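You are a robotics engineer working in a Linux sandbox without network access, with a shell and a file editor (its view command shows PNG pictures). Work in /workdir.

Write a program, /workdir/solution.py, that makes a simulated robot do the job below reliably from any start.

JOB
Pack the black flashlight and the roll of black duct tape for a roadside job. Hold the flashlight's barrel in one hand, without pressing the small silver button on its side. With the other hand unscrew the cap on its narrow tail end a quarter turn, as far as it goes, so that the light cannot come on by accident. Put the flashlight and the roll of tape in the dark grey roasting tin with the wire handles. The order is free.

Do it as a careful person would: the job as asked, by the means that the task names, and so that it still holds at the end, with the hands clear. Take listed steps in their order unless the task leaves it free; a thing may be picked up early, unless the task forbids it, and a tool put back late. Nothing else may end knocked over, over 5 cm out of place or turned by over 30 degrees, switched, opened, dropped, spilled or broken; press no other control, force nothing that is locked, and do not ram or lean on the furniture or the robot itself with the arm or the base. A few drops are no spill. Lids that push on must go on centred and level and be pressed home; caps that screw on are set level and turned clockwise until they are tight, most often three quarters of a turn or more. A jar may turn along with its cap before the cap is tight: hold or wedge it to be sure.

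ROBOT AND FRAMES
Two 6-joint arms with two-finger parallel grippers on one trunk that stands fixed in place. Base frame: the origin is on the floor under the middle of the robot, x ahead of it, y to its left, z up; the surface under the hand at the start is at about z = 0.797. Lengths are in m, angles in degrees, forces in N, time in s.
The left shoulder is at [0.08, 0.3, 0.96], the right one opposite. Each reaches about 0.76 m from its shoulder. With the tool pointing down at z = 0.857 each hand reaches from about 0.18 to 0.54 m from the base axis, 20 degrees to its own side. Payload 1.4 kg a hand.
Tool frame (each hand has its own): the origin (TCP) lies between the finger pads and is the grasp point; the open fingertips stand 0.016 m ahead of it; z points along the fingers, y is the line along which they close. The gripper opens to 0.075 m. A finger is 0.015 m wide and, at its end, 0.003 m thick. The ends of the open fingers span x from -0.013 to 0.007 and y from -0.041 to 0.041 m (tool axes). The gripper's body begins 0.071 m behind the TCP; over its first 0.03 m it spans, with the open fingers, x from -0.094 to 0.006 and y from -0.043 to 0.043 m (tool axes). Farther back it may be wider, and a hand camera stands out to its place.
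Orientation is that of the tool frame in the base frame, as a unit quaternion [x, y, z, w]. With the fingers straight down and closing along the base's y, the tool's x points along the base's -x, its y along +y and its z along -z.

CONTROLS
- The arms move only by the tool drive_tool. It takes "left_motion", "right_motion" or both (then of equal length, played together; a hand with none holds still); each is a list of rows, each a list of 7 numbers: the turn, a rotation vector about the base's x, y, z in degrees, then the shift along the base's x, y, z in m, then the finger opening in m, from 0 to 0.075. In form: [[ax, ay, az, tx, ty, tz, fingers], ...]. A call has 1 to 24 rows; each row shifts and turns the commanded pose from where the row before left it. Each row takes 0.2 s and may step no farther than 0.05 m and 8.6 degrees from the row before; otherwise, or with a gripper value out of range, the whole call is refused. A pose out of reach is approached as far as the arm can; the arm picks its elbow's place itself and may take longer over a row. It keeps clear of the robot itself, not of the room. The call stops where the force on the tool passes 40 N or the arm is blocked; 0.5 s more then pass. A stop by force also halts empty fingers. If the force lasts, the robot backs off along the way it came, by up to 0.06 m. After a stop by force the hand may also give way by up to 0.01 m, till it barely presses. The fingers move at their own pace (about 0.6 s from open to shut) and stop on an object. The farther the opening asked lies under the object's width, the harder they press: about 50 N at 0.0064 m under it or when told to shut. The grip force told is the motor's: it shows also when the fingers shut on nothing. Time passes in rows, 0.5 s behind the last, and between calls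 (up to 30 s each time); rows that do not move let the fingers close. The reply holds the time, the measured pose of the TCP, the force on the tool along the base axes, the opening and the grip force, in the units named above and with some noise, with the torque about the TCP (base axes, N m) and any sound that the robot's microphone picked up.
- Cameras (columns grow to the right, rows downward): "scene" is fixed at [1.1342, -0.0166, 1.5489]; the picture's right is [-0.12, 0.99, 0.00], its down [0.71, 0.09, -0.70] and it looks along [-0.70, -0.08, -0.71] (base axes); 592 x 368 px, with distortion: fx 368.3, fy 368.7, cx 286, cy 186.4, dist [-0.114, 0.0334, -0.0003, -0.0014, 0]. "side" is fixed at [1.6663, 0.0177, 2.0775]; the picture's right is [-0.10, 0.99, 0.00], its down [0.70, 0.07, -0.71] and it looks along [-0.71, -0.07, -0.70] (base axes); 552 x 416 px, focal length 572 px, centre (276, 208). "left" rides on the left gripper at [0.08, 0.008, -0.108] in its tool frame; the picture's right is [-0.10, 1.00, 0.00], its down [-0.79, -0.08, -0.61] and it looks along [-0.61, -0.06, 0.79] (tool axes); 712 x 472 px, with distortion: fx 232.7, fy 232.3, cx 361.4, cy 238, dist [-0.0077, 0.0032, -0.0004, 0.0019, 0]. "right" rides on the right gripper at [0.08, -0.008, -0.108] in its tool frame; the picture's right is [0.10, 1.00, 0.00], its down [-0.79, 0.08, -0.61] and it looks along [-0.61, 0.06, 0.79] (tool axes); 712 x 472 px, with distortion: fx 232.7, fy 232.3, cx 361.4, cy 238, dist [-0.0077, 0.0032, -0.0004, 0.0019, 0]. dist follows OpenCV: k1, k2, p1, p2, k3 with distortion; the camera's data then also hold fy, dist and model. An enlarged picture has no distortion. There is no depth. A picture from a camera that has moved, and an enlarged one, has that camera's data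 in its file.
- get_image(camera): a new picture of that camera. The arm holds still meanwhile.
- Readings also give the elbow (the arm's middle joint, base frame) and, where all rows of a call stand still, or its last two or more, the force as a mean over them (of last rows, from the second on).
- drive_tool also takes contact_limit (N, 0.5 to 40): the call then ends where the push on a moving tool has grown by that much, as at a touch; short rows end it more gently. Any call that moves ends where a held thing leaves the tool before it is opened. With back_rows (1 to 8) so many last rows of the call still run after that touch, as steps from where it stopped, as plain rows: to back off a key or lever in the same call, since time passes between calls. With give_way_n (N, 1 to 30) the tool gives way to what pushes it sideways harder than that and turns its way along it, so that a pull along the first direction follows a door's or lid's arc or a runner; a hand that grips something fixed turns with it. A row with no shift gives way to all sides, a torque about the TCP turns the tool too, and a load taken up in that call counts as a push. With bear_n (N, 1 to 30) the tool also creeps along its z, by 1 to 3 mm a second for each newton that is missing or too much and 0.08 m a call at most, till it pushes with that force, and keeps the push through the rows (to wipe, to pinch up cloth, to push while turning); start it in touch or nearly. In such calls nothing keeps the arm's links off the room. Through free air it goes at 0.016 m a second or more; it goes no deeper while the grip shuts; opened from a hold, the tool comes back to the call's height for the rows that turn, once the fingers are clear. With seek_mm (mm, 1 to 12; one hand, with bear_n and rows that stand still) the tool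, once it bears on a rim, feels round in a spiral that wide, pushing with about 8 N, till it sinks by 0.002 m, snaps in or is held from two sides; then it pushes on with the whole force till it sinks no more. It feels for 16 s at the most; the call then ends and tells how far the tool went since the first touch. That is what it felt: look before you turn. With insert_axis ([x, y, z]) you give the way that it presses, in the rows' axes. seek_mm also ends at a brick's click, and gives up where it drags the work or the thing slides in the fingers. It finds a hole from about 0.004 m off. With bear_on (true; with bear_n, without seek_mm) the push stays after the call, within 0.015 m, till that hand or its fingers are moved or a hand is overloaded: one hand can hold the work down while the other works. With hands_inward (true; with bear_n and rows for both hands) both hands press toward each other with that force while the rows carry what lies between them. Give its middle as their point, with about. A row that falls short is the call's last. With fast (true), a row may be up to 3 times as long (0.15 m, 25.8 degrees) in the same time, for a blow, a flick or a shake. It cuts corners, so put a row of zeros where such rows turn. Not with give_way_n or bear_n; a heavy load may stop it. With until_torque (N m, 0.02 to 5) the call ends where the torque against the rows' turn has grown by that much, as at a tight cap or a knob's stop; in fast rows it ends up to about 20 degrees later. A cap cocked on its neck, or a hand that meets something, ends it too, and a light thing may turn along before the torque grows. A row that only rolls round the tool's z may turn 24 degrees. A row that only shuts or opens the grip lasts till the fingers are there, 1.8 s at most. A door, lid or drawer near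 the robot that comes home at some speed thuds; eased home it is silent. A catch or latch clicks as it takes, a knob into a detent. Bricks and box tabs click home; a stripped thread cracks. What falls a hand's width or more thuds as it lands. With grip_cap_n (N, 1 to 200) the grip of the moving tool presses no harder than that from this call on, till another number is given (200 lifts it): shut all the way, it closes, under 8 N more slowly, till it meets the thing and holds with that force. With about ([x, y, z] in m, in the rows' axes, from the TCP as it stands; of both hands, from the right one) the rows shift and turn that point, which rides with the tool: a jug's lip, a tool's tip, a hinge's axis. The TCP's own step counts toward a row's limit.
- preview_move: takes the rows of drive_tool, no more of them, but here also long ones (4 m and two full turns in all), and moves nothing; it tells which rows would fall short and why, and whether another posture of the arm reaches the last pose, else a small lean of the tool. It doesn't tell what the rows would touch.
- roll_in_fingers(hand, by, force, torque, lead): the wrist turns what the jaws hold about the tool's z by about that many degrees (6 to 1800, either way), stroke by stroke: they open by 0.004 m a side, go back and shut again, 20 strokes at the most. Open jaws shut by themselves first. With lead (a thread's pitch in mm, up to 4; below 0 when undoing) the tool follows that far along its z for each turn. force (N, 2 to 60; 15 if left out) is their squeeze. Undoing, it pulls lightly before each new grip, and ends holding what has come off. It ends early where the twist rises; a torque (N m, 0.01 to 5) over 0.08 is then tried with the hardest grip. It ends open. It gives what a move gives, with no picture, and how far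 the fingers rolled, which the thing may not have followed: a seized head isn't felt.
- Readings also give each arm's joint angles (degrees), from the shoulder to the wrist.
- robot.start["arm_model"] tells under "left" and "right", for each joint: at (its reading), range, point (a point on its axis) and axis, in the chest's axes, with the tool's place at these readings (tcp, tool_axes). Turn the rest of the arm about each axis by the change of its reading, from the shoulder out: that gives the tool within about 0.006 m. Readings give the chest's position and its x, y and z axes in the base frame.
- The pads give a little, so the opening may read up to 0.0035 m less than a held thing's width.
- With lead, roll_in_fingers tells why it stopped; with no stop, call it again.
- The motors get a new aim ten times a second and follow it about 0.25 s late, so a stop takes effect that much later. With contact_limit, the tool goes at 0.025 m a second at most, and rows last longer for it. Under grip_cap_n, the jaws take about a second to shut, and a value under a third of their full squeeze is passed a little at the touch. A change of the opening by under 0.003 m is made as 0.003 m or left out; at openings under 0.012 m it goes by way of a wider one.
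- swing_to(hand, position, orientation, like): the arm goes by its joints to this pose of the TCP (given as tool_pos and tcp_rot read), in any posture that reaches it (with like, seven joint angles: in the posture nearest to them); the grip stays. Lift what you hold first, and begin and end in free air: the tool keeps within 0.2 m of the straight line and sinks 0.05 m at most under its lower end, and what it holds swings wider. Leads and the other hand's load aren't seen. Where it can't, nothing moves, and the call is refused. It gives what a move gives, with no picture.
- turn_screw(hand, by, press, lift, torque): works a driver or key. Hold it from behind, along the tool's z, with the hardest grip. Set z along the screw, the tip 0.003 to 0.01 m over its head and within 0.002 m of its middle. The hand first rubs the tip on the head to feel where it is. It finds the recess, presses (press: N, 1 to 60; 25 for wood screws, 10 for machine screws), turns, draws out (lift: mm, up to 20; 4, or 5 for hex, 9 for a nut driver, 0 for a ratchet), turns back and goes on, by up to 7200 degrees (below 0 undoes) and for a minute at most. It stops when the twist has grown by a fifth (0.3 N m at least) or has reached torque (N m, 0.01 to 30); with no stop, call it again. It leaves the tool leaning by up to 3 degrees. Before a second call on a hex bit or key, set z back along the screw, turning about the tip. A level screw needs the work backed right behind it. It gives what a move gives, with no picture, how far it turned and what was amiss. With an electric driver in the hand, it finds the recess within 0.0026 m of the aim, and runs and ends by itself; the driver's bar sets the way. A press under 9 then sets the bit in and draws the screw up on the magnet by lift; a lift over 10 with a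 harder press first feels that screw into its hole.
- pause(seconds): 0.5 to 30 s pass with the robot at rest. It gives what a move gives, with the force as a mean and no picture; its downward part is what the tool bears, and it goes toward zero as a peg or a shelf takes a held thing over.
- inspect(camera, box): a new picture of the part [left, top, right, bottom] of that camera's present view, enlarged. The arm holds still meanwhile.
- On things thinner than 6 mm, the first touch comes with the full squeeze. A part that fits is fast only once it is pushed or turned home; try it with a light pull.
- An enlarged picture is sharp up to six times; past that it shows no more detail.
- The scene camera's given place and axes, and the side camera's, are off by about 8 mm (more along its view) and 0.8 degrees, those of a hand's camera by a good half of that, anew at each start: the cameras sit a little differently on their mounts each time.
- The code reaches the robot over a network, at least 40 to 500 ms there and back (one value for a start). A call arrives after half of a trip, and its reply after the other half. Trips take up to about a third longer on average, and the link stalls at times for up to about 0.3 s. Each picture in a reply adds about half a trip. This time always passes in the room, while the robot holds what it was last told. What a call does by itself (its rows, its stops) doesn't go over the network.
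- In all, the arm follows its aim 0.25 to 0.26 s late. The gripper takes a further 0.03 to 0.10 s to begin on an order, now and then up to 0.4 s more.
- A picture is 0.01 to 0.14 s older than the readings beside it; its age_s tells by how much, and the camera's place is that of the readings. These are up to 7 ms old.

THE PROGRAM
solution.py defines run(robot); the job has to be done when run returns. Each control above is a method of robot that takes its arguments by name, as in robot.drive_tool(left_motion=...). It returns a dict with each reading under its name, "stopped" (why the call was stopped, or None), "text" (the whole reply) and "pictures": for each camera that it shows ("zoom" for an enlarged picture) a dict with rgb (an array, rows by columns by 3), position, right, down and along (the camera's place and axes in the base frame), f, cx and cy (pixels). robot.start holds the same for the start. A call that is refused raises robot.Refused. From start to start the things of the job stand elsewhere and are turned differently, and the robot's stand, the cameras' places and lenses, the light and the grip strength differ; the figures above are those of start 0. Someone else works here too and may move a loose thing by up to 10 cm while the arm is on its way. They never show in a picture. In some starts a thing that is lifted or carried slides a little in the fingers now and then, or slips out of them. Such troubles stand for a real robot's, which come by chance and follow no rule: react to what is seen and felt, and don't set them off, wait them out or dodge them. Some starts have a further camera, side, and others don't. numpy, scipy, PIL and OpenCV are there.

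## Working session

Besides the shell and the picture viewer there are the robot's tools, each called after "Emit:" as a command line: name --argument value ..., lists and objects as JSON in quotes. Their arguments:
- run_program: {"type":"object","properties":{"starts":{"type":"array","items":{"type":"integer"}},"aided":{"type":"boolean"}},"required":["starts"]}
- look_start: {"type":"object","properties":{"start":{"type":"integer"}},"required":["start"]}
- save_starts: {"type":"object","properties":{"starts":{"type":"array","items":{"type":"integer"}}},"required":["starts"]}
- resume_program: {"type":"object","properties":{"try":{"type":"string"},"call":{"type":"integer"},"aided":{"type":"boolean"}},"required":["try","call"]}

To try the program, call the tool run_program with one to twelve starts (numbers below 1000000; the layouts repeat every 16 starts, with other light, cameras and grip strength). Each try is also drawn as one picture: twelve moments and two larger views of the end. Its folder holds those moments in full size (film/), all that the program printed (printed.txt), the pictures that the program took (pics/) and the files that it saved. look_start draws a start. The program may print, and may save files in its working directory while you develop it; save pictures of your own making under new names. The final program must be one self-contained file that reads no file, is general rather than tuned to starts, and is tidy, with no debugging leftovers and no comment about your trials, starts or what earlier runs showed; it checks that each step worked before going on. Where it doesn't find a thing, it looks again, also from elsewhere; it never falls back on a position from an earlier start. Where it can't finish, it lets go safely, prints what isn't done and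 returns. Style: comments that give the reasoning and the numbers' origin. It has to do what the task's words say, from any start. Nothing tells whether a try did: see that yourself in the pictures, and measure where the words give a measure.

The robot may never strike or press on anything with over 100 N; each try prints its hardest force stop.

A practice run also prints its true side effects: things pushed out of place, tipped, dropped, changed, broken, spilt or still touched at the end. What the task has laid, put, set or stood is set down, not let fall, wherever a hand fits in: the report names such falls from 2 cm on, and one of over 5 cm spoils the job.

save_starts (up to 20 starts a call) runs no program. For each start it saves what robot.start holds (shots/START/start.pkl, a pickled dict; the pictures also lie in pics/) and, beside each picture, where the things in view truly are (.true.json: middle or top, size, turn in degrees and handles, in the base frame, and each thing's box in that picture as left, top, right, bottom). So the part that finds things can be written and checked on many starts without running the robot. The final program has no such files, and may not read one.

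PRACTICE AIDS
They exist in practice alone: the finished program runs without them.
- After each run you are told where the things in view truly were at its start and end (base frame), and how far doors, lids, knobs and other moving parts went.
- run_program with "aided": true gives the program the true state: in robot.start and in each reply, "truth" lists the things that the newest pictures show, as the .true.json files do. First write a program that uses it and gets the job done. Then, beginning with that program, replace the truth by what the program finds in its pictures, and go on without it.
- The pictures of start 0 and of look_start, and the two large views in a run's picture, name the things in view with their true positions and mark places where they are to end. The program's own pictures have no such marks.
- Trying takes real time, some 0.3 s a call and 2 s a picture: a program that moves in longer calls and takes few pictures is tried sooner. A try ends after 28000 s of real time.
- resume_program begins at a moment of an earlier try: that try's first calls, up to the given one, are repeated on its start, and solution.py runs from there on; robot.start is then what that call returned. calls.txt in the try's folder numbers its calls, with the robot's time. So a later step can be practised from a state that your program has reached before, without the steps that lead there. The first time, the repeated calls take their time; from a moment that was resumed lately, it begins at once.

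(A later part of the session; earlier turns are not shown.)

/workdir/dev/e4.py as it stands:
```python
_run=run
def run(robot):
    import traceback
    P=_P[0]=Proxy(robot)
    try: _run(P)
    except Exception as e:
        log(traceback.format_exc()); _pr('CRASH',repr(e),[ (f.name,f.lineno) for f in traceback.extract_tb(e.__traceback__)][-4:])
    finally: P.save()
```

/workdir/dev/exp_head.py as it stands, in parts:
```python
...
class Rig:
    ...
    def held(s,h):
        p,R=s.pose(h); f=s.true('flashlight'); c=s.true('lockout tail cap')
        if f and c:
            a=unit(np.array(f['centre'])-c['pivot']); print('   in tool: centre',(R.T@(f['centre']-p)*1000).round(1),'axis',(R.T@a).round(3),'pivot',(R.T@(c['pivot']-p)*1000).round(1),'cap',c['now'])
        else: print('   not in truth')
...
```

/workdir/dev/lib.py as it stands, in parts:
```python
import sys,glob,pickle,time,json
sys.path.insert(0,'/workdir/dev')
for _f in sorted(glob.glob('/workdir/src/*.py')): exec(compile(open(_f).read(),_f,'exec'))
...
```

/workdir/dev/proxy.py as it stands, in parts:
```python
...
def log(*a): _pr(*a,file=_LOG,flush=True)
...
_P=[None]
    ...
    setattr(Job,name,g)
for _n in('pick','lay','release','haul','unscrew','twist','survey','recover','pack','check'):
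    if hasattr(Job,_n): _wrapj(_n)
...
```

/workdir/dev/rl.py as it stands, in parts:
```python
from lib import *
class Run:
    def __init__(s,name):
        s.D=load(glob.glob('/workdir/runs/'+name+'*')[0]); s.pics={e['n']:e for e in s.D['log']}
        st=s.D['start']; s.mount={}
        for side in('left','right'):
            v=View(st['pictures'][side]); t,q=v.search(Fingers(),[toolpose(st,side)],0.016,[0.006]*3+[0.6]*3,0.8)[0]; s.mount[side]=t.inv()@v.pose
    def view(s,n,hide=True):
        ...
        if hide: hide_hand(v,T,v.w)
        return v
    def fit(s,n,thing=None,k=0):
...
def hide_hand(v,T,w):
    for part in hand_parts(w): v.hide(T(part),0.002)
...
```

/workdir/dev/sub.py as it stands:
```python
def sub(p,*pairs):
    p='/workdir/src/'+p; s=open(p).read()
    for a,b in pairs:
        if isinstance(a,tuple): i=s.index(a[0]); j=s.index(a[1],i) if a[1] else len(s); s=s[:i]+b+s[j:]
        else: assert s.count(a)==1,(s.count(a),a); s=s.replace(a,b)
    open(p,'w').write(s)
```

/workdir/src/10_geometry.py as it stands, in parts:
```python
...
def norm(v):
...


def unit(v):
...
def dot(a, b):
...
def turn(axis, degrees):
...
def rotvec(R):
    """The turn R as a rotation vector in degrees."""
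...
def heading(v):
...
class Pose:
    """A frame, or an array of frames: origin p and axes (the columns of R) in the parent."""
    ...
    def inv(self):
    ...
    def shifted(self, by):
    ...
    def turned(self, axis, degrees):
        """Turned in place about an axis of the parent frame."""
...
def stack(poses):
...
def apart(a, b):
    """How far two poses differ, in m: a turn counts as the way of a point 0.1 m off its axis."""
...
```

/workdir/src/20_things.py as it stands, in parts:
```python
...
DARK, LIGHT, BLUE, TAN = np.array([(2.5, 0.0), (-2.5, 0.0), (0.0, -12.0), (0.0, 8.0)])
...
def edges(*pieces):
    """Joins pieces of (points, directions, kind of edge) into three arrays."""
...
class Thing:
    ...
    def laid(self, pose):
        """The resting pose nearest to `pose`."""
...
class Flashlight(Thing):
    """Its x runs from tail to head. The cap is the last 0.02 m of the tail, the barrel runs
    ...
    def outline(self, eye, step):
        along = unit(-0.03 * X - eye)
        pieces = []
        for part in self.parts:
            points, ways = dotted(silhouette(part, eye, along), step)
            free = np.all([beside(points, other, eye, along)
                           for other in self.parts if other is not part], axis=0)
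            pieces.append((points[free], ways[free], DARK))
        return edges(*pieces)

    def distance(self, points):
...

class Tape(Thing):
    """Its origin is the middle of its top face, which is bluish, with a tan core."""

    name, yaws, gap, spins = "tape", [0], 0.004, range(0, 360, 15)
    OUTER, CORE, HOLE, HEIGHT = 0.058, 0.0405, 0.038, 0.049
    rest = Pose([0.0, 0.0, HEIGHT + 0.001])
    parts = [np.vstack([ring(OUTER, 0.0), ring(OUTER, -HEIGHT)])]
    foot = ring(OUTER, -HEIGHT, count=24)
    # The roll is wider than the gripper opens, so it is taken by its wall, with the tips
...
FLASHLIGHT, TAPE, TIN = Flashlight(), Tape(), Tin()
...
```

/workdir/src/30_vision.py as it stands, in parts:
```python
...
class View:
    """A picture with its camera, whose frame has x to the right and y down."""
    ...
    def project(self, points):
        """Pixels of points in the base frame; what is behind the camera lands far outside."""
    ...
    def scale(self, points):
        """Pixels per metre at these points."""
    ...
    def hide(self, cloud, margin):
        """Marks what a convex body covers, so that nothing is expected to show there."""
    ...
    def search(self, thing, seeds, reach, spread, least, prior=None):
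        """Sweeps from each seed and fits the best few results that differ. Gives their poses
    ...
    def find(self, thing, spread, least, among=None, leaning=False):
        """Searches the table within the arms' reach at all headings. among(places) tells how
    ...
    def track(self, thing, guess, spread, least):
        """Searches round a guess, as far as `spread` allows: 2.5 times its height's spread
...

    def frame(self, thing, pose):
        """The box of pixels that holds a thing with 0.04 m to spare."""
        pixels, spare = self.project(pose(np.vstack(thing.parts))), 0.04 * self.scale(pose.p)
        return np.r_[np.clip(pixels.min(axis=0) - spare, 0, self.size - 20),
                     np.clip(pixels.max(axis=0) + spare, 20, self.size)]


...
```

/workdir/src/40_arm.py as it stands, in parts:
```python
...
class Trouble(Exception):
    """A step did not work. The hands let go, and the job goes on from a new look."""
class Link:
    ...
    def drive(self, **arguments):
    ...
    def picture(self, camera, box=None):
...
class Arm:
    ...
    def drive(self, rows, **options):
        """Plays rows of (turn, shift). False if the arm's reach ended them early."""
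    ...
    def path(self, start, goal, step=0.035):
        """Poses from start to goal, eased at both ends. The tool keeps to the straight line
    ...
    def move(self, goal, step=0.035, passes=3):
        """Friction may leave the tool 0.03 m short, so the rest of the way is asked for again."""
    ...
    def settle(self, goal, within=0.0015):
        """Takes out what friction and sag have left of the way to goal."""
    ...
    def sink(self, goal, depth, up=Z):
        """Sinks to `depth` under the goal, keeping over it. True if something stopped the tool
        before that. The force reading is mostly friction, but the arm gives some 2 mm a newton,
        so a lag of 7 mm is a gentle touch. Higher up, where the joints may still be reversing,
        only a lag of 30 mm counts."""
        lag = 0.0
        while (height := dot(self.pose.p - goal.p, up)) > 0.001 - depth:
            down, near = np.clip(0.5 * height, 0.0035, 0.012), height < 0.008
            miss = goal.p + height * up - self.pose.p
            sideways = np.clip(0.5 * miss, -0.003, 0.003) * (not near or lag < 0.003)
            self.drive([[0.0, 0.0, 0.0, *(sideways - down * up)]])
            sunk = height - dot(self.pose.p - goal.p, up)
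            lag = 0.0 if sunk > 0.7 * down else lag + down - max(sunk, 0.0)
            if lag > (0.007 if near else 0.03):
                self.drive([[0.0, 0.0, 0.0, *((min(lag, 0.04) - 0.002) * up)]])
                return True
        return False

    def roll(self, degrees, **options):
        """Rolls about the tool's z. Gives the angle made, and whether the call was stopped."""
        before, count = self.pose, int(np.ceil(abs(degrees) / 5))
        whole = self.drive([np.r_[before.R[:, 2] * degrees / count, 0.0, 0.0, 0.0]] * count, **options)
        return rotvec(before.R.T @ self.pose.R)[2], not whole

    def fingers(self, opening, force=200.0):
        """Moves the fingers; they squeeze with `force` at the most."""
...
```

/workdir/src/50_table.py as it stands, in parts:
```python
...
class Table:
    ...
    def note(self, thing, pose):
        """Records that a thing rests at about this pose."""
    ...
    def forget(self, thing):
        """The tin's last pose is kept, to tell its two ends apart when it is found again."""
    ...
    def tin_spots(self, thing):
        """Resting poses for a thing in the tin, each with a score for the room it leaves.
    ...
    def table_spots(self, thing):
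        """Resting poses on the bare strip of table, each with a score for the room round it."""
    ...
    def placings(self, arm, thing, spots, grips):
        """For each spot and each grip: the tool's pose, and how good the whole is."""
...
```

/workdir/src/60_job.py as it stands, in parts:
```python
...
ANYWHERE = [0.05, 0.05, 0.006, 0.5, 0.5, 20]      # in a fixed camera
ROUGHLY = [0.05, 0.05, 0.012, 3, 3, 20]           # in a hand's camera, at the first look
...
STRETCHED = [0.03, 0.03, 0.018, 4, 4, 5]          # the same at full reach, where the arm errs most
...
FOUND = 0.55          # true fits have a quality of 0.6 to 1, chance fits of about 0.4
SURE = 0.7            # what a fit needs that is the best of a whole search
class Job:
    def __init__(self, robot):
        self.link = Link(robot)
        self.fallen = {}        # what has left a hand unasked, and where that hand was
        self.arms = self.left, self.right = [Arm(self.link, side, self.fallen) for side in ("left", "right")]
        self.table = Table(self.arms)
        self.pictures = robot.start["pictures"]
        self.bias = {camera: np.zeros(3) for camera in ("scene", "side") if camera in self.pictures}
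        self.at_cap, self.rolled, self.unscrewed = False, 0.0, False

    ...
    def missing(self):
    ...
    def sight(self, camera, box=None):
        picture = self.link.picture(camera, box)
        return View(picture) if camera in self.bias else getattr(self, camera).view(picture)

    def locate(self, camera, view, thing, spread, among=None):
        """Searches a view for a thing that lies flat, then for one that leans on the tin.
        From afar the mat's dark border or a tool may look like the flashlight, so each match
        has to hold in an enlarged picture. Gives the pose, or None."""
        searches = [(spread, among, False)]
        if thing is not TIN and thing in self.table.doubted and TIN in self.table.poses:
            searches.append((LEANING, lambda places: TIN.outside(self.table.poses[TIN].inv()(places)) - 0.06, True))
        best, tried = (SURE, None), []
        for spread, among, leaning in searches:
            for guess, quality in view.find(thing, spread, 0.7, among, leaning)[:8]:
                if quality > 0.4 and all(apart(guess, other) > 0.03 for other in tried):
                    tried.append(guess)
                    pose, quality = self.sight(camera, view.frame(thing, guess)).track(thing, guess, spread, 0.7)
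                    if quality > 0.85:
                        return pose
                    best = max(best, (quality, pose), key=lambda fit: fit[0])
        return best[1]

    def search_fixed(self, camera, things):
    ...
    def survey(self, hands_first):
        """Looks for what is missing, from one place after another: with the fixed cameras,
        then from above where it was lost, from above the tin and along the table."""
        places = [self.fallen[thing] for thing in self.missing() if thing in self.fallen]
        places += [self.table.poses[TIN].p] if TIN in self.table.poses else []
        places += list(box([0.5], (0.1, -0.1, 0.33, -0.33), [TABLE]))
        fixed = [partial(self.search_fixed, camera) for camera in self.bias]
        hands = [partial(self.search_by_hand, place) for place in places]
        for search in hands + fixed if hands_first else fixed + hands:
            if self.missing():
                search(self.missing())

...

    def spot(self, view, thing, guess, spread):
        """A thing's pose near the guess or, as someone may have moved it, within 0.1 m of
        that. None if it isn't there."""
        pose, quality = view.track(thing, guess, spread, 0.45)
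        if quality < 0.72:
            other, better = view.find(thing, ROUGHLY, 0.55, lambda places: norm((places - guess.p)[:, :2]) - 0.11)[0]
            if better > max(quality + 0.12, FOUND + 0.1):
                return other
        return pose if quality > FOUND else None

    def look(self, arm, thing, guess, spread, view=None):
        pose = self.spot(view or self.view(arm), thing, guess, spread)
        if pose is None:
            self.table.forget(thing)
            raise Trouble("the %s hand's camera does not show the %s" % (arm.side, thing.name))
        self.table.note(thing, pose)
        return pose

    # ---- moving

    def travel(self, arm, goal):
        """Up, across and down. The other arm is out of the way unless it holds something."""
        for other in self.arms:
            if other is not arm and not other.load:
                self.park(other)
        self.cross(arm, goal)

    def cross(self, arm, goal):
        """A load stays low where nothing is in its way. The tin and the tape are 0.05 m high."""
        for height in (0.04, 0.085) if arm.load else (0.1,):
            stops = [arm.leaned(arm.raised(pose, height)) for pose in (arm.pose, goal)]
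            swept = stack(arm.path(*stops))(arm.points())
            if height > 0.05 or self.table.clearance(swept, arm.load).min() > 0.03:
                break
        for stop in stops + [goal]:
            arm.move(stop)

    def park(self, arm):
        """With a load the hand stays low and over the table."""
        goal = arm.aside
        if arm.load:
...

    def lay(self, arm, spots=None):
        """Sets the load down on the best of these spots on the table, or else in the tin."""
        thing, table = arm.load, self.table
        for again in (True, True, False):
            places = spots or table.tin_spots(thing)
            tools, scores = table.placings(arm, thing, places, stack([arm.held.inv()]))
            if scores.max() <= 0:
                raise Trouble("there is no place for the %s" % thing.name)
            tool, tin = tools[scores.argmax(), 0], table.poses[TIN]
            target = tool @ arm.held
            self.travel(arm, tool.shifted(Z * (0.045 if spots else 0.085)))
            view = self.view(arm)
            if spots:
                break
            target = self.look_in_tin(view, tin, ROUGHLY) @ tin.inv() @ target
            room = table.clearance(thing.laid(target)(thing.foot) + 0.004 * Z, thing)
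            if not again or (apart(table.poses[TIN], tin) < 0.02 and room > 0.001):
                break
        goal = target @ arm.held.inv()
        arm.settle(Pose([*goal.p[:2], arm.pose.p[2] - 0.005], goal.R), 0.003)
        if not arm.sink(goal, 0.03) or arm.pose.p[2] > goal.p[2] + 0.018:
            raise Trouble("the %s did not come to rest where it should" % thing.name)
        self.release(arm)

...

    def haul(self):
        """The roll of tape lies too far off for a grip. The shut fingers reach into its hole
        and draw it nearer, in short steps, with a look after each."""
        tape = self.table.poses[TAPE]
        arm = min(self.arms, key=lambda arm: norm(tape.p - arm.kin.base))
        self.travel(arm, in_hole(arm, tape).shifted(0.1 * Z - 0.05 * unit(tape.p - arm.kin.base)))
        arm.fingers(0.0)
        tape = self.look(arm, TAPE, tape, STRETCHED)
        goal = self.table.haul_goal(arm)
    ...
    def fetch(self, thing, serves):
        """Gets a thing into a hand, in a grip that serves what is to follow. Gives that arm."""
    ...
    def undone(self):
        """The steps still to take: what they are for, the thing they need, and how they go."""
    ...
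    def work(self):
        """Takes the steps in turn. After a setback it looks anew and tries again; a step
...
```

```bash
cd /workdir && cat > /tmp/ed.py <<'EOF'
import sys; sys.path.insert(0,'/workdir/dev')
from sub import sub
sub('20_things.py',
('''            pieces.append((points[free], ways[free], DARK))
        return edges(*pieces)
''','''            # Any dark strip fits its sides, so its ends count three times.
            ends = free & ((points[:, 0] < self.TAIL + 0.002) | (points[:, 0] > self.HEAD - 0.001))
            pieces += [(points[some], ways[some], DARK) for some in (free, ends, ends)]
        return edges(*pieces)
'''),
('''class Tape(Thing):''','''class Tail(Flashlight):
    """The part of a held flashlight that stands clear of the fingers."""

    yaws = [0]

    def outline(self, eye, step):
        points, ways, kinds = super().outline(eye, step)
        return [part[points[:, 0] < -0.055] for part in (points, ways, kinds)]


class Tape(Thing):'''))
sub('30_vision.py',
('''    def frame(self, thing, pose):
        """The box of pixels that holds a thing with 0.04 m to spare."""
        pixels, spare = self.project(pose(np.vstack(thing.parts))), 0.04 * self.scale(pose.p)
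''','''    def frame(self, thing, pose, spare):
        """The box of pixels that holds a thing, with so many metres to spare."""
        pixels, spare = self.project(pose(np.vstack(thing.parts))), spare * self.scale(pose.p)
'''))
sub('40_arm.py',
(('''        before that. The force''','    def roll('),'''        before that. The force reading is mostly friction, but the arm gives some 2 mm a newton,
        so a lag of 7 mm is a gentle touch. In long steps the joints' friction alone causes up
        to twice that, and more at first, while they reverse."""
        lag, first = 0.0, dot(self.pose.p - goal.p, up)
        while (height := dot(self.pose.p - goal.p, up)) > 0.001 - depth:
            down, near = np.clip(0.5 * height, 0.0035, 0.012), height < 0.008
            miss = goal.p + height * up - self.pose.p
            sideways = np.clip(0.5 * miss, -0.003, 0.003) * (not near or lag < 0.003)
            self.drive([[0.0, 0.0, 0.0, *(sideways - down * up)]])
            sunk = height - dot(self.pose.p - goal.p, up)
            lag = 0.0 if sunk > 0.6 * down else lag + down - max(sunk, 0.0)
            if lag > (0.007 if near else 0.015 if first - height > 0.012 else 0.03):
                self.drive([[0.0, 0.0, 0.0, *((min(lag, 0.04) - 0.002) * up)]])
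                return True
        return False

'''))
sub('60_job.py',
('''        self.bias = {camera: np.zeros(3) for camera in ("scene", "side") if camera in self.pictures}
''','''        self.fixed = {camera: View(self.pictures[camera])
                      for camera in ("scene", "side") if camera in self.pictures}
        self.bias = {camera: np.zeros(3) for camera in self.fixed}
'''),
('''        return View(picture) if camera in self.bias else getattr(self, camera).view(picture)
''','''        return View(picture) if camera in self.fixed else getattr(self, camera).view(picture)
'''),
('''                    pose, quality = self.sight(camera, view.frame(thing, guess)).track(thing, guess, spread, 0.7)
''','''                    close = self.sight(camera, view.frame(thing, guess, 0.04))
                    pose, quality = close.track(thing, guess, spread, 0.8)
'''),
('''        fixed = [partial(self.search_fixed, camera) for camera in self.bias]
''','''        fixed = [partial(self.search_fixed, camera) for camera in self.fixed]
'''),
('''        for search in hands + fixed if hands_first else fixed + hands:
''','''        for search in hands + fixed if hands_first and TIN not in self.missing() else fixed + hands:
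'''),
(('    def spot(self','    # ---- moving'),'''    def spot(self, view, thing, guess, spread):
        """A thing's pose near the guess or, as someone may have moved it, within 0.1 m of
        that. None if it isn't there."""
        pose, quality = view.track(thing, guess, spread, 0.45)
        if quality < 0.8:
            other, better = view.find(thing, np.maximum(spread, ANYWHERE), 0.55,
                                      lambda places: norm((places - guess.p)[:, :2]) - 0.11)[0]
            if better > max(quality + 0.1, SURE):
                return other
        return pose if quality > FOUND else None

    def look(self, arm, thing, guess, spread):
        pose = self.spot(self.view(arm), thing, guess, spread)
        if pose is None:
            self.table.forget(thing)
            raise Trouble("the %s hand's camera does not show the %s" % (arm.side, thing.name))
        self.table.note(thing, pose)
        return pose

    def tin_views(self):
        """Yields an enlarged view from each fixed camera that shows the tin, with the tin's
        pose as that camera has it. From close by, a hand's camera sees too little of it."""
        for camera, whole in self.fixed.items():
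            guess = self.table.poses[TIN].shifted(-self.bias[camera])
            view = self.sight(camera, whole.frame(TIN, guess, 0.08))
            masked = copy.copy(view)
            masked.shown = view.shown.copy()
            for arm in self.arms:
                masked.hide(arm.pose(arm.points()) - self.bias[camera], 0.005)
            if tin := self.spot(masked, TIN, guess, NEARLY):
                tin = tin.turned(tin.R[:, 2], 180 * (dot(tin.R[:, 0], guess.R[:, 0]) < 0))
                if camera == "scene" or apart(TIN.laid(tin), guess) > 0.05:
                    self.table.note(TIN, tin.shifted(self.bias[camera]))
                else:
                    self.bias[camera] = self.table.poses[TIN].p - tin.p
                yield view, tin

    def look_in_tin(self):
        """With the hands clear, finds how the packed things lie. One that doesn't show in the
        tin (it is black on dark grey, and may lie behind the wall) is sought all over the table;
        if it is nowhere else, it is taken to lie as it was laid."""
        for arm in self.arms:
            self.park(arm)
        unseen = dict(self.table.packed)
        for view, tin in self.tin_views():
            for thing, inside in list(unseen.items()):
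                pose, quality = view.track(thing, tin @ inside, IN_TIN, 0.7)
                if quality > FOUND - 0.1:
                    self.table.note(thing, self.table.poses[TIN] @ tin.inv() @ pose)
                    del unseen[thing]
            if not unseen:
                return
        self.search_fixed("scene", [TIN, *unseen])

'''),
(('    def lay(self','    def haul(self)'),'''    def hover(self, arm, spots, height):
        """Carries the load to this height over the best of these spots; gives that spot."""
        tools, scores = self.table.placings(arm, arm.load, spots, stack([arm.held.inv()]))
        if scores.max() <= 0:
            raise Trouble("there is no place for the %s" % arm.load.name)
        tool = tools[scores.argmax(), 0]
        self.travel(arm, tool.shifted(height * Z))
        return tool @ arm.held

    def lay(self, arm, spots=None):
        """Sets the load down on the table, and looks where it has come to lie."""
        thing = arm.load
        target = self.hover(arm, spots or self.table.table_spots(thing), 0.045)
        self.view(arm)
        self.set_down(arm, target @ arm.held.inv())
        self.look(arm, thing, self.table.poses[thing], ROUGHLY)

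    def lay_in_tin(self, arm):
        thing, table = arm.load, self.table
        for _ in range(3):
            tin = table.poses[TIN]
            inside = tin.inv() @ self.hover(arm, table.tin_spots(thing), 0.085)
            goal = self.aim(arm, inside, self.tin_views())
            if goal and apart(tin, table.poses[TIN]) < 0.02:
                break
            if not goal:        # the arm hides the tin, or the tin is gone: look with the arm aside
                table.forget(TIN)
                self.survey(False)
                if not self.missing() and apart(tin, table.poses[TIN]) < 0.02:
                    self.hover(arm, table.tin_spots(thing), 0.085)
                    break
        else:
            raise Trouble("the tin does not stay where it was seen")
        # Once more just over the rim, as the arm's error changes on the way down.
        if goal:
            arm.settle(goal.shifted(0.064 * Z), 0.003)
        goal = self.aim(arm, inside, self.tin_views()) or goal or self.aim(arm, inside, [], True)
        if not goal:
            raise Trouble("no camera shows the %s over the tin" % thing.name)
        self.set_down(arm, goal)
        table.note(thing, table.poses[TIN] @ inside)
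        self.look_in_tin()

    def aim(self, arm, inside, views):
        """The tool's pose that brings the load to this pose in the tin's frame. The arm's
        readings are too far off for that, so load and tin are found in one picture."""
        hand = self.view(arm)
        load = arm.pose @ arm.held
        for view, tin in views:
            seen, quality = view.track(arm.load, tin @ self.table.poses[TIN].inv() @ load, CARRIED, 0.7)
            if quality > FOUND:
                break
        else:
            return None
        now, axes = tin.inv() @ seen, self.table.poses[TIN].R
        return Pose(load.p + axes @ (inside.p - now.p), axes @ inside.R @ now.R.T @ axes.T @ load.R) @ arm.held.inv()

    def set_down(self, arm, goal):
        """Lowers the load until it rests, opens just enough and lifts the hand away."""
        arm.settle(Pose([*goal.p[:2], arm.pose.p[2] - 0.005], goal.R), 0.003)
        if not arm.sink(goal, 0.03) or arm.pose.p[2] > goal.p[2] + 0.018:
            raise Trouble("the %s did not come to rest where it should" % arm.load.name)
        self.table.note(arm.load, arm.pose @ arm.held)
        arm.load = None
        arm.fingers(arm.width + 0.016)
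        arm.move(arm.pose.shifted(0.09 * Z), 0.02)

'''))
EOF
echo draft only
```

```text
draft only
```

```bash
cd /workdir && python3 - <<'EOF'
s=open('/tmp/ed.py').read()
i=s.index("    def tin_views(self):"); j=s.index("    def look_in_tin(self):")
s=s[:i]+'''    def tin_views(self):
        """Yields an enlarged view from each fixed camera that shows the tin, with the tin's
        pose as that camera has it. From close by, a hand's camera sees too little of it."""
        for camera, whole in self.fixed.items():
            guess = self.table.poses[TIN].shifted(-self.bias[camera])
            view = self.sight(camera, whole.frame(TIN, guess, 0.08))
            for arm in self.arms:
                view.hide(arm.pose(arm.points()) - self.bias[camera], 0.005)
            tin = self.spot(view, TIN, guess, ANYWHERE)
            view.shown[:] = 1
            if tin:
                self.table.note(TIN, tin.shifted(self.bias[camera]))
                yield view, tin.turned(tin.R[:, 2], 180 * (dot(tin.R[:, 0], guess.R[:, 0]) < 0))

'''+s[j:]
i=s.index("    def lay_in_tin(self, arm):"); j=s.index("    def set_down(self")
s=s[:i]+'''    def lay_in_tin(self, arm):
        """Aims from high up, and again just over the rim: the arm's error changes on the way."""
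        thing, table = arm.load, self.table
        for _ in range(3):
            tin = table.poses[TIN]
            inside = tin.inv() @ self.hover(arm, table.tin_spots(thing), 0.085)
            goal = self.aim(arm, inside)
            if apart(tin, table.poses[TIN]) < 0.02:
                break
        arm.move(goal.shifted(0.06 * Z), 0.015, passes=1)
        arm.settle(goal.shifted(0.06 * Z), 0.003)
        self.set_down(arm, self.aim(arm, inside))
        table.note(thing, table.poses[TIN] @ inside)
        self.look_in_tin()

    def aim(self, arm, inside):
        """The tool's pose that brings the load to this pose in the tin's frame. The arm's
        readings are too far off for that, so load and tin are found in one picture."""
        hand, load = self.view(arm), arm.pose @ arm.held
        for view, tin in self.tin_views():
            seen, quality = view.track(arm.load, tin @ self.table.poses[TIN].inv() @ load, CARRIED, 0.8)
            if quality > FOUND:
                break
        else:
            seen, (tin, quality) = load, hand.track(TIN, self.table.poses[TIN], STRETCHED, 0.45)
            if quality < FOUND:
                raise Trouble("no camera shows the %s over the tin" % arm.load.name)
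        now, axes = tin.inv() @ seen, self.table.poses[TIN].R
        return Pose(load.p + axes @ (inside.p - now.p),
                    axes @ inside.R @ now.R.T @ axes.T @ load.R) @ arm.held.inv()

'''+s[j:]
s=s.replace("view.track(thing, tin @ inside, IN_TIN, 0.7)","view.track(thing, tin @ inside, IN_TIN, 0.7, 0.022)")
s=s.replace("        tool = tools[scores.argmax(), 0]\n","        tool = tools[:, 0][np.argmax(scores[:, 0] * (1 - 0.3 * norm(tools.p[:, 0] - arm.pose.p)))]\n")
s+='''
sub('30_vision.py',
("def track(self, thing, guess, spread, least):","def track(self, thing, guess, spread, least, reach=None):"),
("""        \\"\\"\\"Searches round a guess, as far as `spread` allows: 2.5 times its height's spread
        along the line of sight and sideways, and up to 10 degrees in heading.\\"\\"\\"
        ray, reach = unit(guess.p - self.pose.p), max(0.012, 2.5 * spread[2])
""","""        \\"\\"\\"Searches round a guess: 2.5 times its height's spread along the line of sight, as
        far or by `reach` sideways, and up to 10 degrees in heading.\\"\\"\\"
        ray, deep = unit(guess.p - self.pose.p), max(0.012, 2.5 * spread[2])
"""),
("for depth in np.linspace(-reach, reach, 7)]\\n        return self.search(thing, seeds, reach, spread","for depth in np.linspace(-deep, deep, 7)]\\n        return self.search(thing, seeds, reach or deep, spread"))
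sub('60_job.py',
("LEANING = [","CARRIED = [0.02, 0.02, 0.012, 3, 3, 4]            # a load in a fixed camera\\nIN_TIN = [0.015, 0.015, 0.002, 1, 1.5, 8]         # against the tin in the same picture\\nLEANING = ["),
("turner.view().track(FLASHLIGHT, seen, [0.02, 0.02, 0.018, 3, 4, 4], 0.6)","turner.view().track(Tail(), seen, [0.02, 0.02, 0.018, 1, 2, 2], 0.8)"),
("self.lay(arm, self.table.table_spots(arm.load))","self.lay(arm)"),
("self.lay, arm, self.table.table_spots(arm.load))","self.lay, arm)"),
("self.lay(self.fetch(other,","self.lay_in_tin(self.fetch(other,"),
("self.lay(self.fetch(thing,","self.lay_in_tin(self.fetch(thing,"),
(("        action()\\n        if not self.undone():","    def work("),"        action()\\n\\n"),
("""            for thing, pose in list(self.table.poses.items()):
                self.table.note(thing, pose.shifted(self.bias["scene"]))
""","""            for thing, pose in list(self.table.poses.items()):
                self.table.note(thing, pose.shifted(self.bias["scene"]))
        if tin := self.table.poses.get(TIN):
            for camera, whole in self.fixed.items():
                view = self.sight(camera, whole.frame(TIN, tin, 0.08))
                if seen := self.spot(view, TIN, tin.shifted(-self.bias[camera]), [0.05, 0.05, 0.016, 1, 1, 3]):
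                    self.bias[camera] = tin.p - seen.p
"""))
'''
open('/tmp/ed.py','w').write(s)
EOF
python3 /tmp/ed.py && python3 - <<'EOF'
p='/workdir/dev/proxy.py'; s=open(p).read()
s=s.replace("'pack','check')","'pack','lay_in_tin','look_in_tin')")
s+='''_aim=Job.aim
def _aim2(self,arm,inside):
    goal=_aim(self,arm,inside); T=_P[0].truth; nm={'flashlight':'flashlight','tape':'duct tape roll'}[arm.load.name]
    if nm in T:
        tin=T['roasting tin']; ax=turn(Z,tin['yaw']); ax=ax@turn(Z,180*(dot(ax[:,0],self.table.poses[TIN].R[:,0])<0))
        true=np.array(T[nm]['centre'])+(0.0245*Z if arm.load is TAPE else 0); mv=(goal@arm.held).p-(arm.pose@arm.held).p
        want=np.array(tin['centre'])+0.025*Z+ax@inside.p
        log('  AIM',arm.load.name,'error',((true+mv-want)*1000).round(),'move',(mv*1000).round(),'turn',rotvec(goal.R@arm.pose.R.T).round(),'inside',(inside.p*1000).round())
    return goal
Job.aim=_aim2
'''
open(p,'w').write(s)
EOF
dev/mk.sh dev/e4.py; cat > dev/t17.py <<'EOF'
from rl import *
for name in sys.argv[1:]:
  for d in sorted(glob.glob('/workdir/runs/'+name+'*')):
    R=Run(d.split('/')[-1]+'/log.pk'[:0]) 
    for f in R.D['fits']:
        if f['how']=='track' and f['thing']=='flashlight' and f['args'][0][2]==0.018:
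            v=R.view(f['n']); g=Pose(*f['guess'])
            p,q=v.track(Tail(),g,[0.02,0.02,0.018,1,2,2],0.8)
            later=[h for h in R.D['fits'] if h['n']>f['n'] and h['n']<f['n']+12 and h['q']>0.88 and R.pics[h['n']]['cam']=='right']
            t=lambda P:(P(Flashlight.TAIL*X)*1000).round()
            print(d.split('/')[-1],f['n'],'q%.2f'%q,'guess',t(g),'tail',t(p),'old',t(Pose(*f['pose'])),'later',later and t(Pose(*later[0]['pose'])))
EOF
cd dev; cat data.py | head -20; python3 t17.py 016 017
```

```text
import pickle, sys, numpy as np, glob
sys.path.insert(0,'/workdir/dev')
from montage import montage
def load(d): return pickle.load(open(d+'/log.pkl','rb'))
def pick(D,tag,cam=None,zoom=None):
    return [e for e in D['log'] if e['tag']==tag and (cam is None or e['cam']==cam) and (zoom is None or (e['box'] is not None)==zoom)]
016_start13 31 q0.87 guess [411. 115. 954.] tail [400.  99. 955.] old [384. 129. 952.] later []
016_start13 46 q0.86 guess [395.   9. 972.] tail [380.  -0. 969.] old [368.  18. 976.] later [376.   1. 970.]
016_start3 37 q0.92 guess [409. 115. 952.] tail [403. 102. 951.] old [403. 102. 951.] later [402. 102. 950.]
017_start1 35 q0.94 guess [396.   7. 973.] tail [387.   1. 983.] old [387.   1. 983.] later [388.   2. 983.]
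017_start3 65 q0.98 guess [399. 126. 973.] tail [391. 118. 973.] old [375. 134. 982.] later [ 511. -218.  845.]
017_start3 84 q0.98 guess [399. 127. 973.] tail [391. 119. 974.] old [377. 135. 981.] later []
017_start3 102 q0.97 guess [399. 125. 972.] tail [392. 118. 974.] old [381. 136. 974.] later []
017_start3 119 q0.94 guess [401. 127. 976.] tail [393. 121. 979.] old [393. 121. 978.] later [394. 121. 977.]
017_start5 40 q0.95 guess [410. 115. 953.] tail [407. 112. 963.] old [407. 112. 963.] later [407. 112. 964.]
017_start8 35 q0.83 guess [410. 114. 949.] tail [392. 100. 960.] old [392. 101. 959.] later [389. 100. 959.]
```

```bash
cd /workdir/dev && cat > t18.py <<'EOF'
from rl import *
rows=[]
for name in sys.argv[1:]:
  for d in sorted(glob.glob('/workdir/runs/'+name+'*')):
    R=Run(d.split('/')[-1])
    for f in R.D['fits']:
        if f['how']=='track' and f['thing']=='flashlight' and f['n']>0 and f['q']>0.45 and f['args'][0][2]!=0.018:
            e=R.pics[f['n']]; v=View(e['pic'],Pose(*f['cam'])); v.shown=np.unpackbits(f['shown'])[:v.shown.size].reshape(v.shown.shape)
            p,q=v.track(FLASHLIGHT,Pose(*f['guess']),*f['args']); old=Pose(*f['pose']); T=e['truth'].get('flashlight')
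            false=T and norm(old.p-T['centre'])>0.06
            rows.append((false,q,f['q']))
            if false and q>0.45 or not false and(q<0.62 or norm(p.p-old.p)>0.004): print(d.split('/')[-1],f['n'],e['cam'],e['tag'],'FALSE' if false else '','q %.2f -> %.2f'%(f['q'],q),((p.p-old.p)*1000).round())
r=np.array(rows,float); print('true',np.percentile(r[r[:,0]==0,1:],[5,25,50],axis=0).T,'false max',r[r[:,0]==1,1:].max(0))
EOF
python3 t18.py 016 017
```

```text
016_start13 35 right pick  q 0.73 -> 0.53 [-7. 21. -9.]
016_start13 47 right unscrew  q 0.78 -> 0.81 [-4. 18.  1.]
016_start13 135 right release  q 0.70 -> 0.62 [-0.  0.  4.]
016_start3 68 left lay  q 0.76 -> 1.00 [-1.  0. -5.]
016_start3 84 left pick  q 0.93 -> 0.95 [-0. -4. -1.]
016_start3 107 left lay  q 0.94 -> 0.93 [-2. -0.  4.]
017_start1 122 right release  q 0.60 -> 0.59 [0. 0. 1.]
017_start3 8 scene   q 0.96 -> 0.98 [-1. -2. -3.]
017_start3 80 left unscrew  q 0.95 -> 0.94 [-0.  3.  2.]
017_start3 192 left lay  q 0.85 -> 0.80 [-2. -5.  4.]
017_start5 94 left pick  q 0.91 -> 0.78 [ 0. -1. -6.]
017_start5 259 scene release FALSE q 0.76 -> 0.59 [-1.  0. -1.]
017_start5 266 right survey FALSE q 0.63 -> 0.55 [-2. -2.  2.]
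017_start5 267 right survey  q 0.52 -> 0.44 [-22.  19.   5.]
017_start5 268 right survey FALSE q 0.68 -> 0.60 [-2.  7.  1.]
017_start5 269 right survey FALSE q 0.68 -> 0.56 [ -1. -14.   1.]
017_start5 270 right survey  q 0.68 -> 0.62 [-9.  0. 10.]
017_start5 271 right survey  q 0.57 -> 0.50 [-26.  15.  16.]
017_start5 272 right survey FALSE q 0.61 -> 0.57 [ 5. -1. -4.]
017_start5 274 right survey  q 0.51 -> 0.47 [ 2. -1. -2.]
017_start5 278 left survey FALSE q 0.71 -> 0.59 [  8. -29.  -4.]
017_start5 279 left survey FALSE q 0.60 -> 0.50 [-0.  3.  0.]
017_start5 280 left survey FALSE q 0.60 -> 0.48 [-7. 66.  1.]
017_start5 281 left survey FALSE q 0.70 -> 0.59 [  5. -25.  -2.]
017_start5 282 left survey FALSE q 0.73 -> 0.59 [  9. -34.  -4.]
017_start5 283 left survey FALSE q 0.56 -> 0.53 [ 11.   0. -11.]
017_start5 284 left survey FALSE q 0.67 -> 0.54 [ -4. -11.   5.]
017_start5 286 left survey FALSE q 0.59 -> 0.55 [ 14. -25. -11.]
017_start5 290 scene survey FALSE q 0.75 -> 0.60 [-4.  1. -2.]
017_start5 291 scene survey FALSE q 0.62 -> 0.48 [ 0. -0.  0.]
017_start5 294 scene survey FALSE q 0.54 -> 0.48 [-6. -7. -8.]
017_start5 300 scene survey FALSE q 0.74 -> 0.58 [-8.  2. -2.]
017_start5 301 scene survey FALSE q 0.60 -> 0.49 [0. 0. 0.]
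017_start5 304 scene survey FALSE q 0.56 -> 0.49 [ 3. -1.  5.]
017_start5 306 scene survey FALSE q 0.47 -> 0.47 [ -7.  -2. -11.]
017_start5 310 right survey  q 0.50 -> 0.44 [-1. -2.  3.]
017_start5 311 right survey FALSE q 0.62 -> 0.55 [0. 3. 0.]
017_start5 313 right survey FALSE q 0.69 -> 0.61 [-0. 11. -0.]
017_start5 314 right survey FALSE q 0.70 -> 0.59 [-1. -3.  1.]
017_start5 315 right survey FALSE q 0.80 -> 0.58 [ 2. -2. -3.]
017_start5 316 right survey  q 0.50 -> 0.47 [-13.  20. -17.]
017_start5 317 right survey FALSE q 0.55 -> 0.52 [-28.  53. -23.]
017_start5 319 right survey  q 0.51 -> 0.49 [-29.  11.  21.]
017_start5 323 scene survey FALSE q 0.75 -> 0.59 [-4.  1. -2.]
017_start5 324 scene survey FALSE q 0.61 -> 0.45 [ 2. 15.  1.]
017_start5 327 scene survey  q 0.48 -> 0.57 [-22.  -2.  -8.]
017_start5 328 scene survey FALSE q 0.53 -> 0.48 [ -2. -16.  -2.]
017_start5 333 scene survey FALSE q 0.74 -> 0.59 [-4.  1. -1.]
017_start5 334 scene survey FALSE q 0.62 -> 0.48 [ 2. 29. -2.]
017_start5 336 scene survey FALSE q 0.52 -> 0.56 [8. 1. 2.]
017_start5 338 scene survey FALSE q 0.55 -> 0.49 [ 3. -2.  6.]
017_start8 127 right release  q 0.64 -> 0.65 [ 4. -2. -1.]
017_start8 238 scene release FALSE q 0.62 -> 0.51 [  0. -12.  -1.]
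017_start8 239 scene release FALSE q 0.60 -> 0.53 [ 2. -9.  3.]
017_start8 240 scene release FALSE q 0.65 -> 0.59 [2. 1. 6.]
017_start8 241 scene release FALSE q 0.57 -> 0.53 [1. 1. 3.]
017_start8 242 scene release FALSE q 0.66 -> 0.48 [  2. -22.   4.]
true [[0.5732 0.8634 0.9282]
 [0.5749 0.7955 0.9065]] false max [0.6051 0.7986]
```

Emit:
run_program --starts '[1,5,14,9]' --aided true

```text
start 1: the program ran to its end; ended at 269 s after 210 calls; force stops 0; side effects: none; picture: runs/018_start1/film.png
truly, at the start (base frame, m): flashlight middle [0.472, 0.038, 0.814], turned 45.0 degrees; lockout tail cap middle [0.416, 0.094, 0.81], turned to 0.0 degrees (shut 0.0, open 90.0); roasting tin middle [0.448, -0.249, 0.822], turned 93.0 degrees; duct tape roll middle [0.739, 0.024, 0.824], turned -24.0 degrees; flashlight button middle [0.485, 0.025, 0.831], slid to -0.0 (shut 0.0, open 0.002); steel parts dish middle [0.74, 0.26, 0.818], turned -90.0 degrees; near left captive bolt middle [0.742, -0.427, 0.847], slid to -0.0 (shut 0.0, open 0.01); trim clip tool middle [0.786, -0.152, 0.813], turned -90.0 degrees; sponge middle [0.71, 0.48, 0.813]; universal joint middle [0.805, -0.372, 0.807], turned 57.0 degrees; pliers handle middle [0.811, -0.316, 0.805], turned to -0.0 degrees (shut 0.0, open 22.0); hose pliers middle [0.822, -0.298, 0.805], turned -90.0 degrees; port gasket middle [0.781, -0.488, 0.869], turned -90.0 degrees; near second captive bolt middle [0.734, -0.568, 0.842], slid to -0.0 (shut 0.0, open 0.01); swivel drive middle [0.814, -0.386, 0.807], turned to 0.0 degrees (shut -10.0, open 115.0); rail bolt middle [0.77, -0.547, 0.853], turned -90.0 degrees
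truly, at the end (base frame, m): flashlight middle [0.441, -0.202, 0.818], turned 54.0 degrees; lockout tail cap middle [0.378, -0.153, 0.814], turned to 90.0 degrees (shut 0.0, open 90.0); roasting tin middle [0.448, -0.249, 0.822], turned 93.0 degrees; duct tape roll middle [0.444, -0.308, 0.825], turned 26.0 degrees; flashlight button middle [0.45, -0.219, 0.833], slid to -0.0 (shut 0.0, open 0.002); near second captive bolt middle [0.734, -0.568, 0.842], slid to -0.0 (shut 0.0, open 0.01); sponge middle [0.71, 0.48, 0.813]
truly, parts that move: lockout tail cap turns from 0 (shut) to 90 (open) degrees: 0 at the start, 0 to 90 on the way, 90 at the end; flashlight button slides from 0 (shut) to 2 (open) mm: -0 at the start, -0 to -0 on the way, -0 at the end; near left captive bolt slides from 0 (shut) to 10 (open) mm: -0 at the start, -0 to -0 on the way, -0 at the end; pliers handle turns from 0 (shut) to 22 (open) degrees: -0 at the start, -0 to -0 on the way, -0 at the end; near second captive bolt slides from 0 (shut) to 10 (open) mm: -0 at the start, -0 to -0 on the way, -0 at the end; swivel drive turns from -10 (shut) to 115 (open) degrees: 0 at the start, 0 to 0 on the way, 0 at the end; far left captive bolt slides from 0 (shut) to 10 (open) mm: -0 at the start, -0 to -0 on the way, -0 at the end
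The cap is at its stop, and the flashlight and the tape are in the tin.

start 5: the program ran to its end; ended at 355 s after 246 calls; force stops 0; side effects: none; picture: runs/018_start5/film.png
truly, at the start (base frame, m): flashlight middle [0.472, 0.138, 0.814], turned 45.0 degrees; lockout tail cap middle [0.416, 0.194, 0.81], turned to -0.0 degrees (shut 0.0, open 90.0); roasting tin middle [0.436, -0.179, 0.822], turned -99.0 degrees; duct tape roll middle [0.708, 0.12, 0.824], turned -179.0 degrees; flashlight button middle [0.485, 0.125, 0.831], slid to -0.0 (shut 0.0, open 0.002); near left captive bolt middle [0.742, -0.327, 0.847], slid to -0.0 (shut 0.0, open 0.01); steel parts dish middle [0.74, 0.36, 0.818], turned -90.0 degrees; port gasket middle [0.781, -0.388, 0.869], turned -90.0 degrees; rail bolt middle [0.77, -0.447, 0.853], turned -90.0 degrees; trim clip tool middle [0.786, -0.052, 0.813], turned -90.0 degrees; universal joint middle [0.805, -0.272, 0.807], turned 57.0 degrees; swivel drive middle [0.814, -0.286, 0.807], turned to 0.0 degrees (shut -10.0, open 115.0); sponge middle [0.71, 0.58, 0.813]; pliers handle middle [0.811, -0.216, 0.805], turned to -0.0 degrees (shut 0.0, open 22.0); hose pliers middle [0.822, -0.198, 0.805], turned -90.0 degrees; port gasket middle [0.834, -0.338, 0.869], turned -90.0 degrees
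truly, at the end (base frame, m): flashlight middle [0.443, -0.138, 0.818], turned 44.0 degrees; lockout tail cap middle [0.387, -0.08, 0.814], turned to 90.0 degrees (shut 0.0, open 90.0); roasting tin middle [0.436, -0.179, 0.822], turned -99.0 degrees; duct tape roll middle [0.405, -0.239, 0.825], turned -106.0 degrees; sponge middle [0.71, 0.58, 0.813]; near second captive bolt middle [0.734, -0.468, 0.842], slid to -0.0 (shut 0.0, open 0.01); near third captive bolt middle [0.75, -0.57, 0.842], slid to -0.0 (shut 0.0, open 0.01); flashlight button middle [0.454, -0.15, 0.835], slid to -0.0 (shut 0.0, open 0.002)
truly, parts that move: lockout tail cap turns from 0 (shut) to 90 (open) degrees: -0 at the start, -0 to 90 on the way, 90 at the end; flashlight button slides from 0 (shut) to 2 (open) mm: -0 at the start, -0 to -0 on the way, -0 at the end; near left captive bolt slides from 0 (shut) to 10 (open) mm: -0 at the start, -0 to -0 on the way, -0 at the end; swivel drive turns from -10 (shut) to 115 (open) degrees: 0 at the start, 0 to 0 on the way, 0 at the end; pliers handle turns from 0 (shut) to 22 (open) degrees: -0 at the start, -0 to -0 on the way, -0 at the end; near third captive bolt slides from 0 (shut) to 10 (open) mm: -0 at the start, -0 to -0 on the way, -0 at the end; near second captive bolt slides from 0 (shut) to 10 (open) mm: -0 at the start, -0 to -0 on the way, -0 at the end; far left captive bolt slides from 0 (shut) to 10 (open) mm: -0 at the start, -0 to -0 on the way, -0 at the end
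The cap is at its stop, and the flashlight and the tape are in the tin.

start 14: the program ran to its end; ended at 545 s after 452 calls; force stops 0; side effects: none; picture: runs/018_start14/film.png
truly, at the start (base frame, m): flashlight middle [0.522, 0.188, 0.814], turned 45.0 degrees; lockout tail cap middle [0.466, 0.244, 0.81], turned to 0.0 degrees (shut 0.0, open 90.0); roasting tin middle [0.518, -0.033, 0.822], turned 176.0 degrees; duct tape roll middle [0.755, 0.165, 0.824], turned 71.0 degrees; flashlight button middle [0.535, 0.175, 0.831], slid to -0.0 (shut 0.0, open 0.002); near left captive bolt middle [0.792, -0.277, 0.847], slid to -0.0 (shut 0.0, open 0.01); steel parts dish middle [0.79, 0.41, 0.818], turned -90.0 degrees; rail bolt middle [0.82, -0.397, 0.853], turned -90.0 degrees; port gasket middle [0.831, -0.338, 0.869], turned -90.0 degrees
truly, at the end (base frame, m): flashlight middle [0.456, -0.047, 0.818], turned 39.0 degrees; lockout tail cap middle [0.406, 0.015, 0.814], turned to 89.9 degrees (shut 0.0, open 90.0); roasting tin middle [0.517, -0.03, 0.822], turned 177.0 degrees; duct tape roll middle [0.546, 0.201, 0.821], turned 54.0 degrees
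truly, parts that move: lockout tail cap turns from 0 (shut) to 90 (open) degrees: 0 at the start, 0 to 90 on the way, 89.9 at the end; flashlight button slides from 0 (shut) to 2 (open) mm: -0 at the start, -0 to -0 on the way, -0 at the end; near left captive bolt slides from 0 (shut) to 10 (open) mm: -0 at the start, -0 to -0 on the way, -0 at the end; pliers handle turns from 0 (shut) to 22 (open) degrees: -0 at the start, -0 to -0 on the way, -0 at the end; swivel drive turns from -10 (shut) to 115 (open) degrees: 0 at the start, 0 to 0 on the way, 0 at the end
Setback (put the tape in the tin): the tape did not come to rest where it should.
Setback (put the tape in the tin): the tape did not come to rest where it should.
Setback (put the tape in the tin): the tape did not come to rest where it should.
Setback (put the tape in the tin): the tape did not come to rest where it should.
Setback (put the tape in the tin): the tape did not come to rest where it should.
Setback (put the tape in the tin): the tape did not come to rest where it should.
Setback (put the tape in the tin): the tape did not come to rest where it should.
Setback (put the tape in the tin): the tape did not come to rest where it should.
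Not done: put the tape in the tin.

start 9: the program ran to its end; ended at 405 s after 314 calls; force stops 0; side effects: none; picture: runs/018_start9/film.png
truly, at the start (base frame, m): flashlight middle [0.522, 0.188, 0.814], turned 45.0 degrees; lockout tail cap middle [0.466, 0.244, 0.81], turned to -0.0 degrees (shut 0.0, open 90.0); roasting tin middle [0.524, -0.213, 0.822], turned -175.0 degrees; duct tape roll middle [0.782, 0.193, 0.824], turned 97.0 degrees; near left captive bolt middle [0.792, -0.277, 0.847], slid to -0.0 (shut 0.0, open 0.01); near second captive bolt middle [0.784, -0.418, 0.842], slid to -0.0 (shut 0.0, open 0.01); steel parts dish middle [0.79, 0.41, 0.818], turned -90.0 degrees; rail bolt middle [0.82, -0.397, 0.853], turned -90.0 degrees; port gasket middle [0.831, -0.338, 0.869], turned -90.0 degrees
truly, at the end (base frame, m): flashlight middle [0.576, -0.216, 0.818], turned 47.0 degrees; lockout tail cap middle [0.518, -0.161, 0.814], turned to 89.8 degrees (shut 0.0, open 90.0); roasting tin middle [0.524, -0.213, 0.822], turned -175.0 degrees; duct tape roll middle [0.471, -0.226, 0.825], turned -151.0 degrees
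truly, parts that move: lockout tail cap turns from 0 (shut) to 90 (open) degrees: -0 at the start, -0 to 90 on the way, 89.8 at the end; near left captive bolt slides from 0 (shut) to 10 (open) mm: -0 at the start, -0 to -0 on the way, -0 at the end; near second captive bolt slides from 0 (shut) to 10 (open) mm: -0 at the start, -0 to -0 on the way, -0 at the end; flashlight button slides from 0 (shut) to 2 (open) mm: -0 at the start, -0 to -0 on the way, -0 at the end; pliers handle turns from 0 (shut) to 22 (open) degrees: -0 at the start, -0 to -0 on the way, -0 at the end; swivel drive turns from -10 (shut) to 115 (open) degrees: 0 at the start, 0 to 0 on the way, 0 at the end; far left captive bolt slides from 0 (shut) to 10 (open) mm: -0 at the start, -0 to -0 on the way, -0 at the end
Setback (put the tape in the tin): the tape slipped out of the fingers.
Setback (put the tape in the tin): the tape slipped out of the fingers.
The cap is at its stop, and the flashlight and the tape are in the tin.
```

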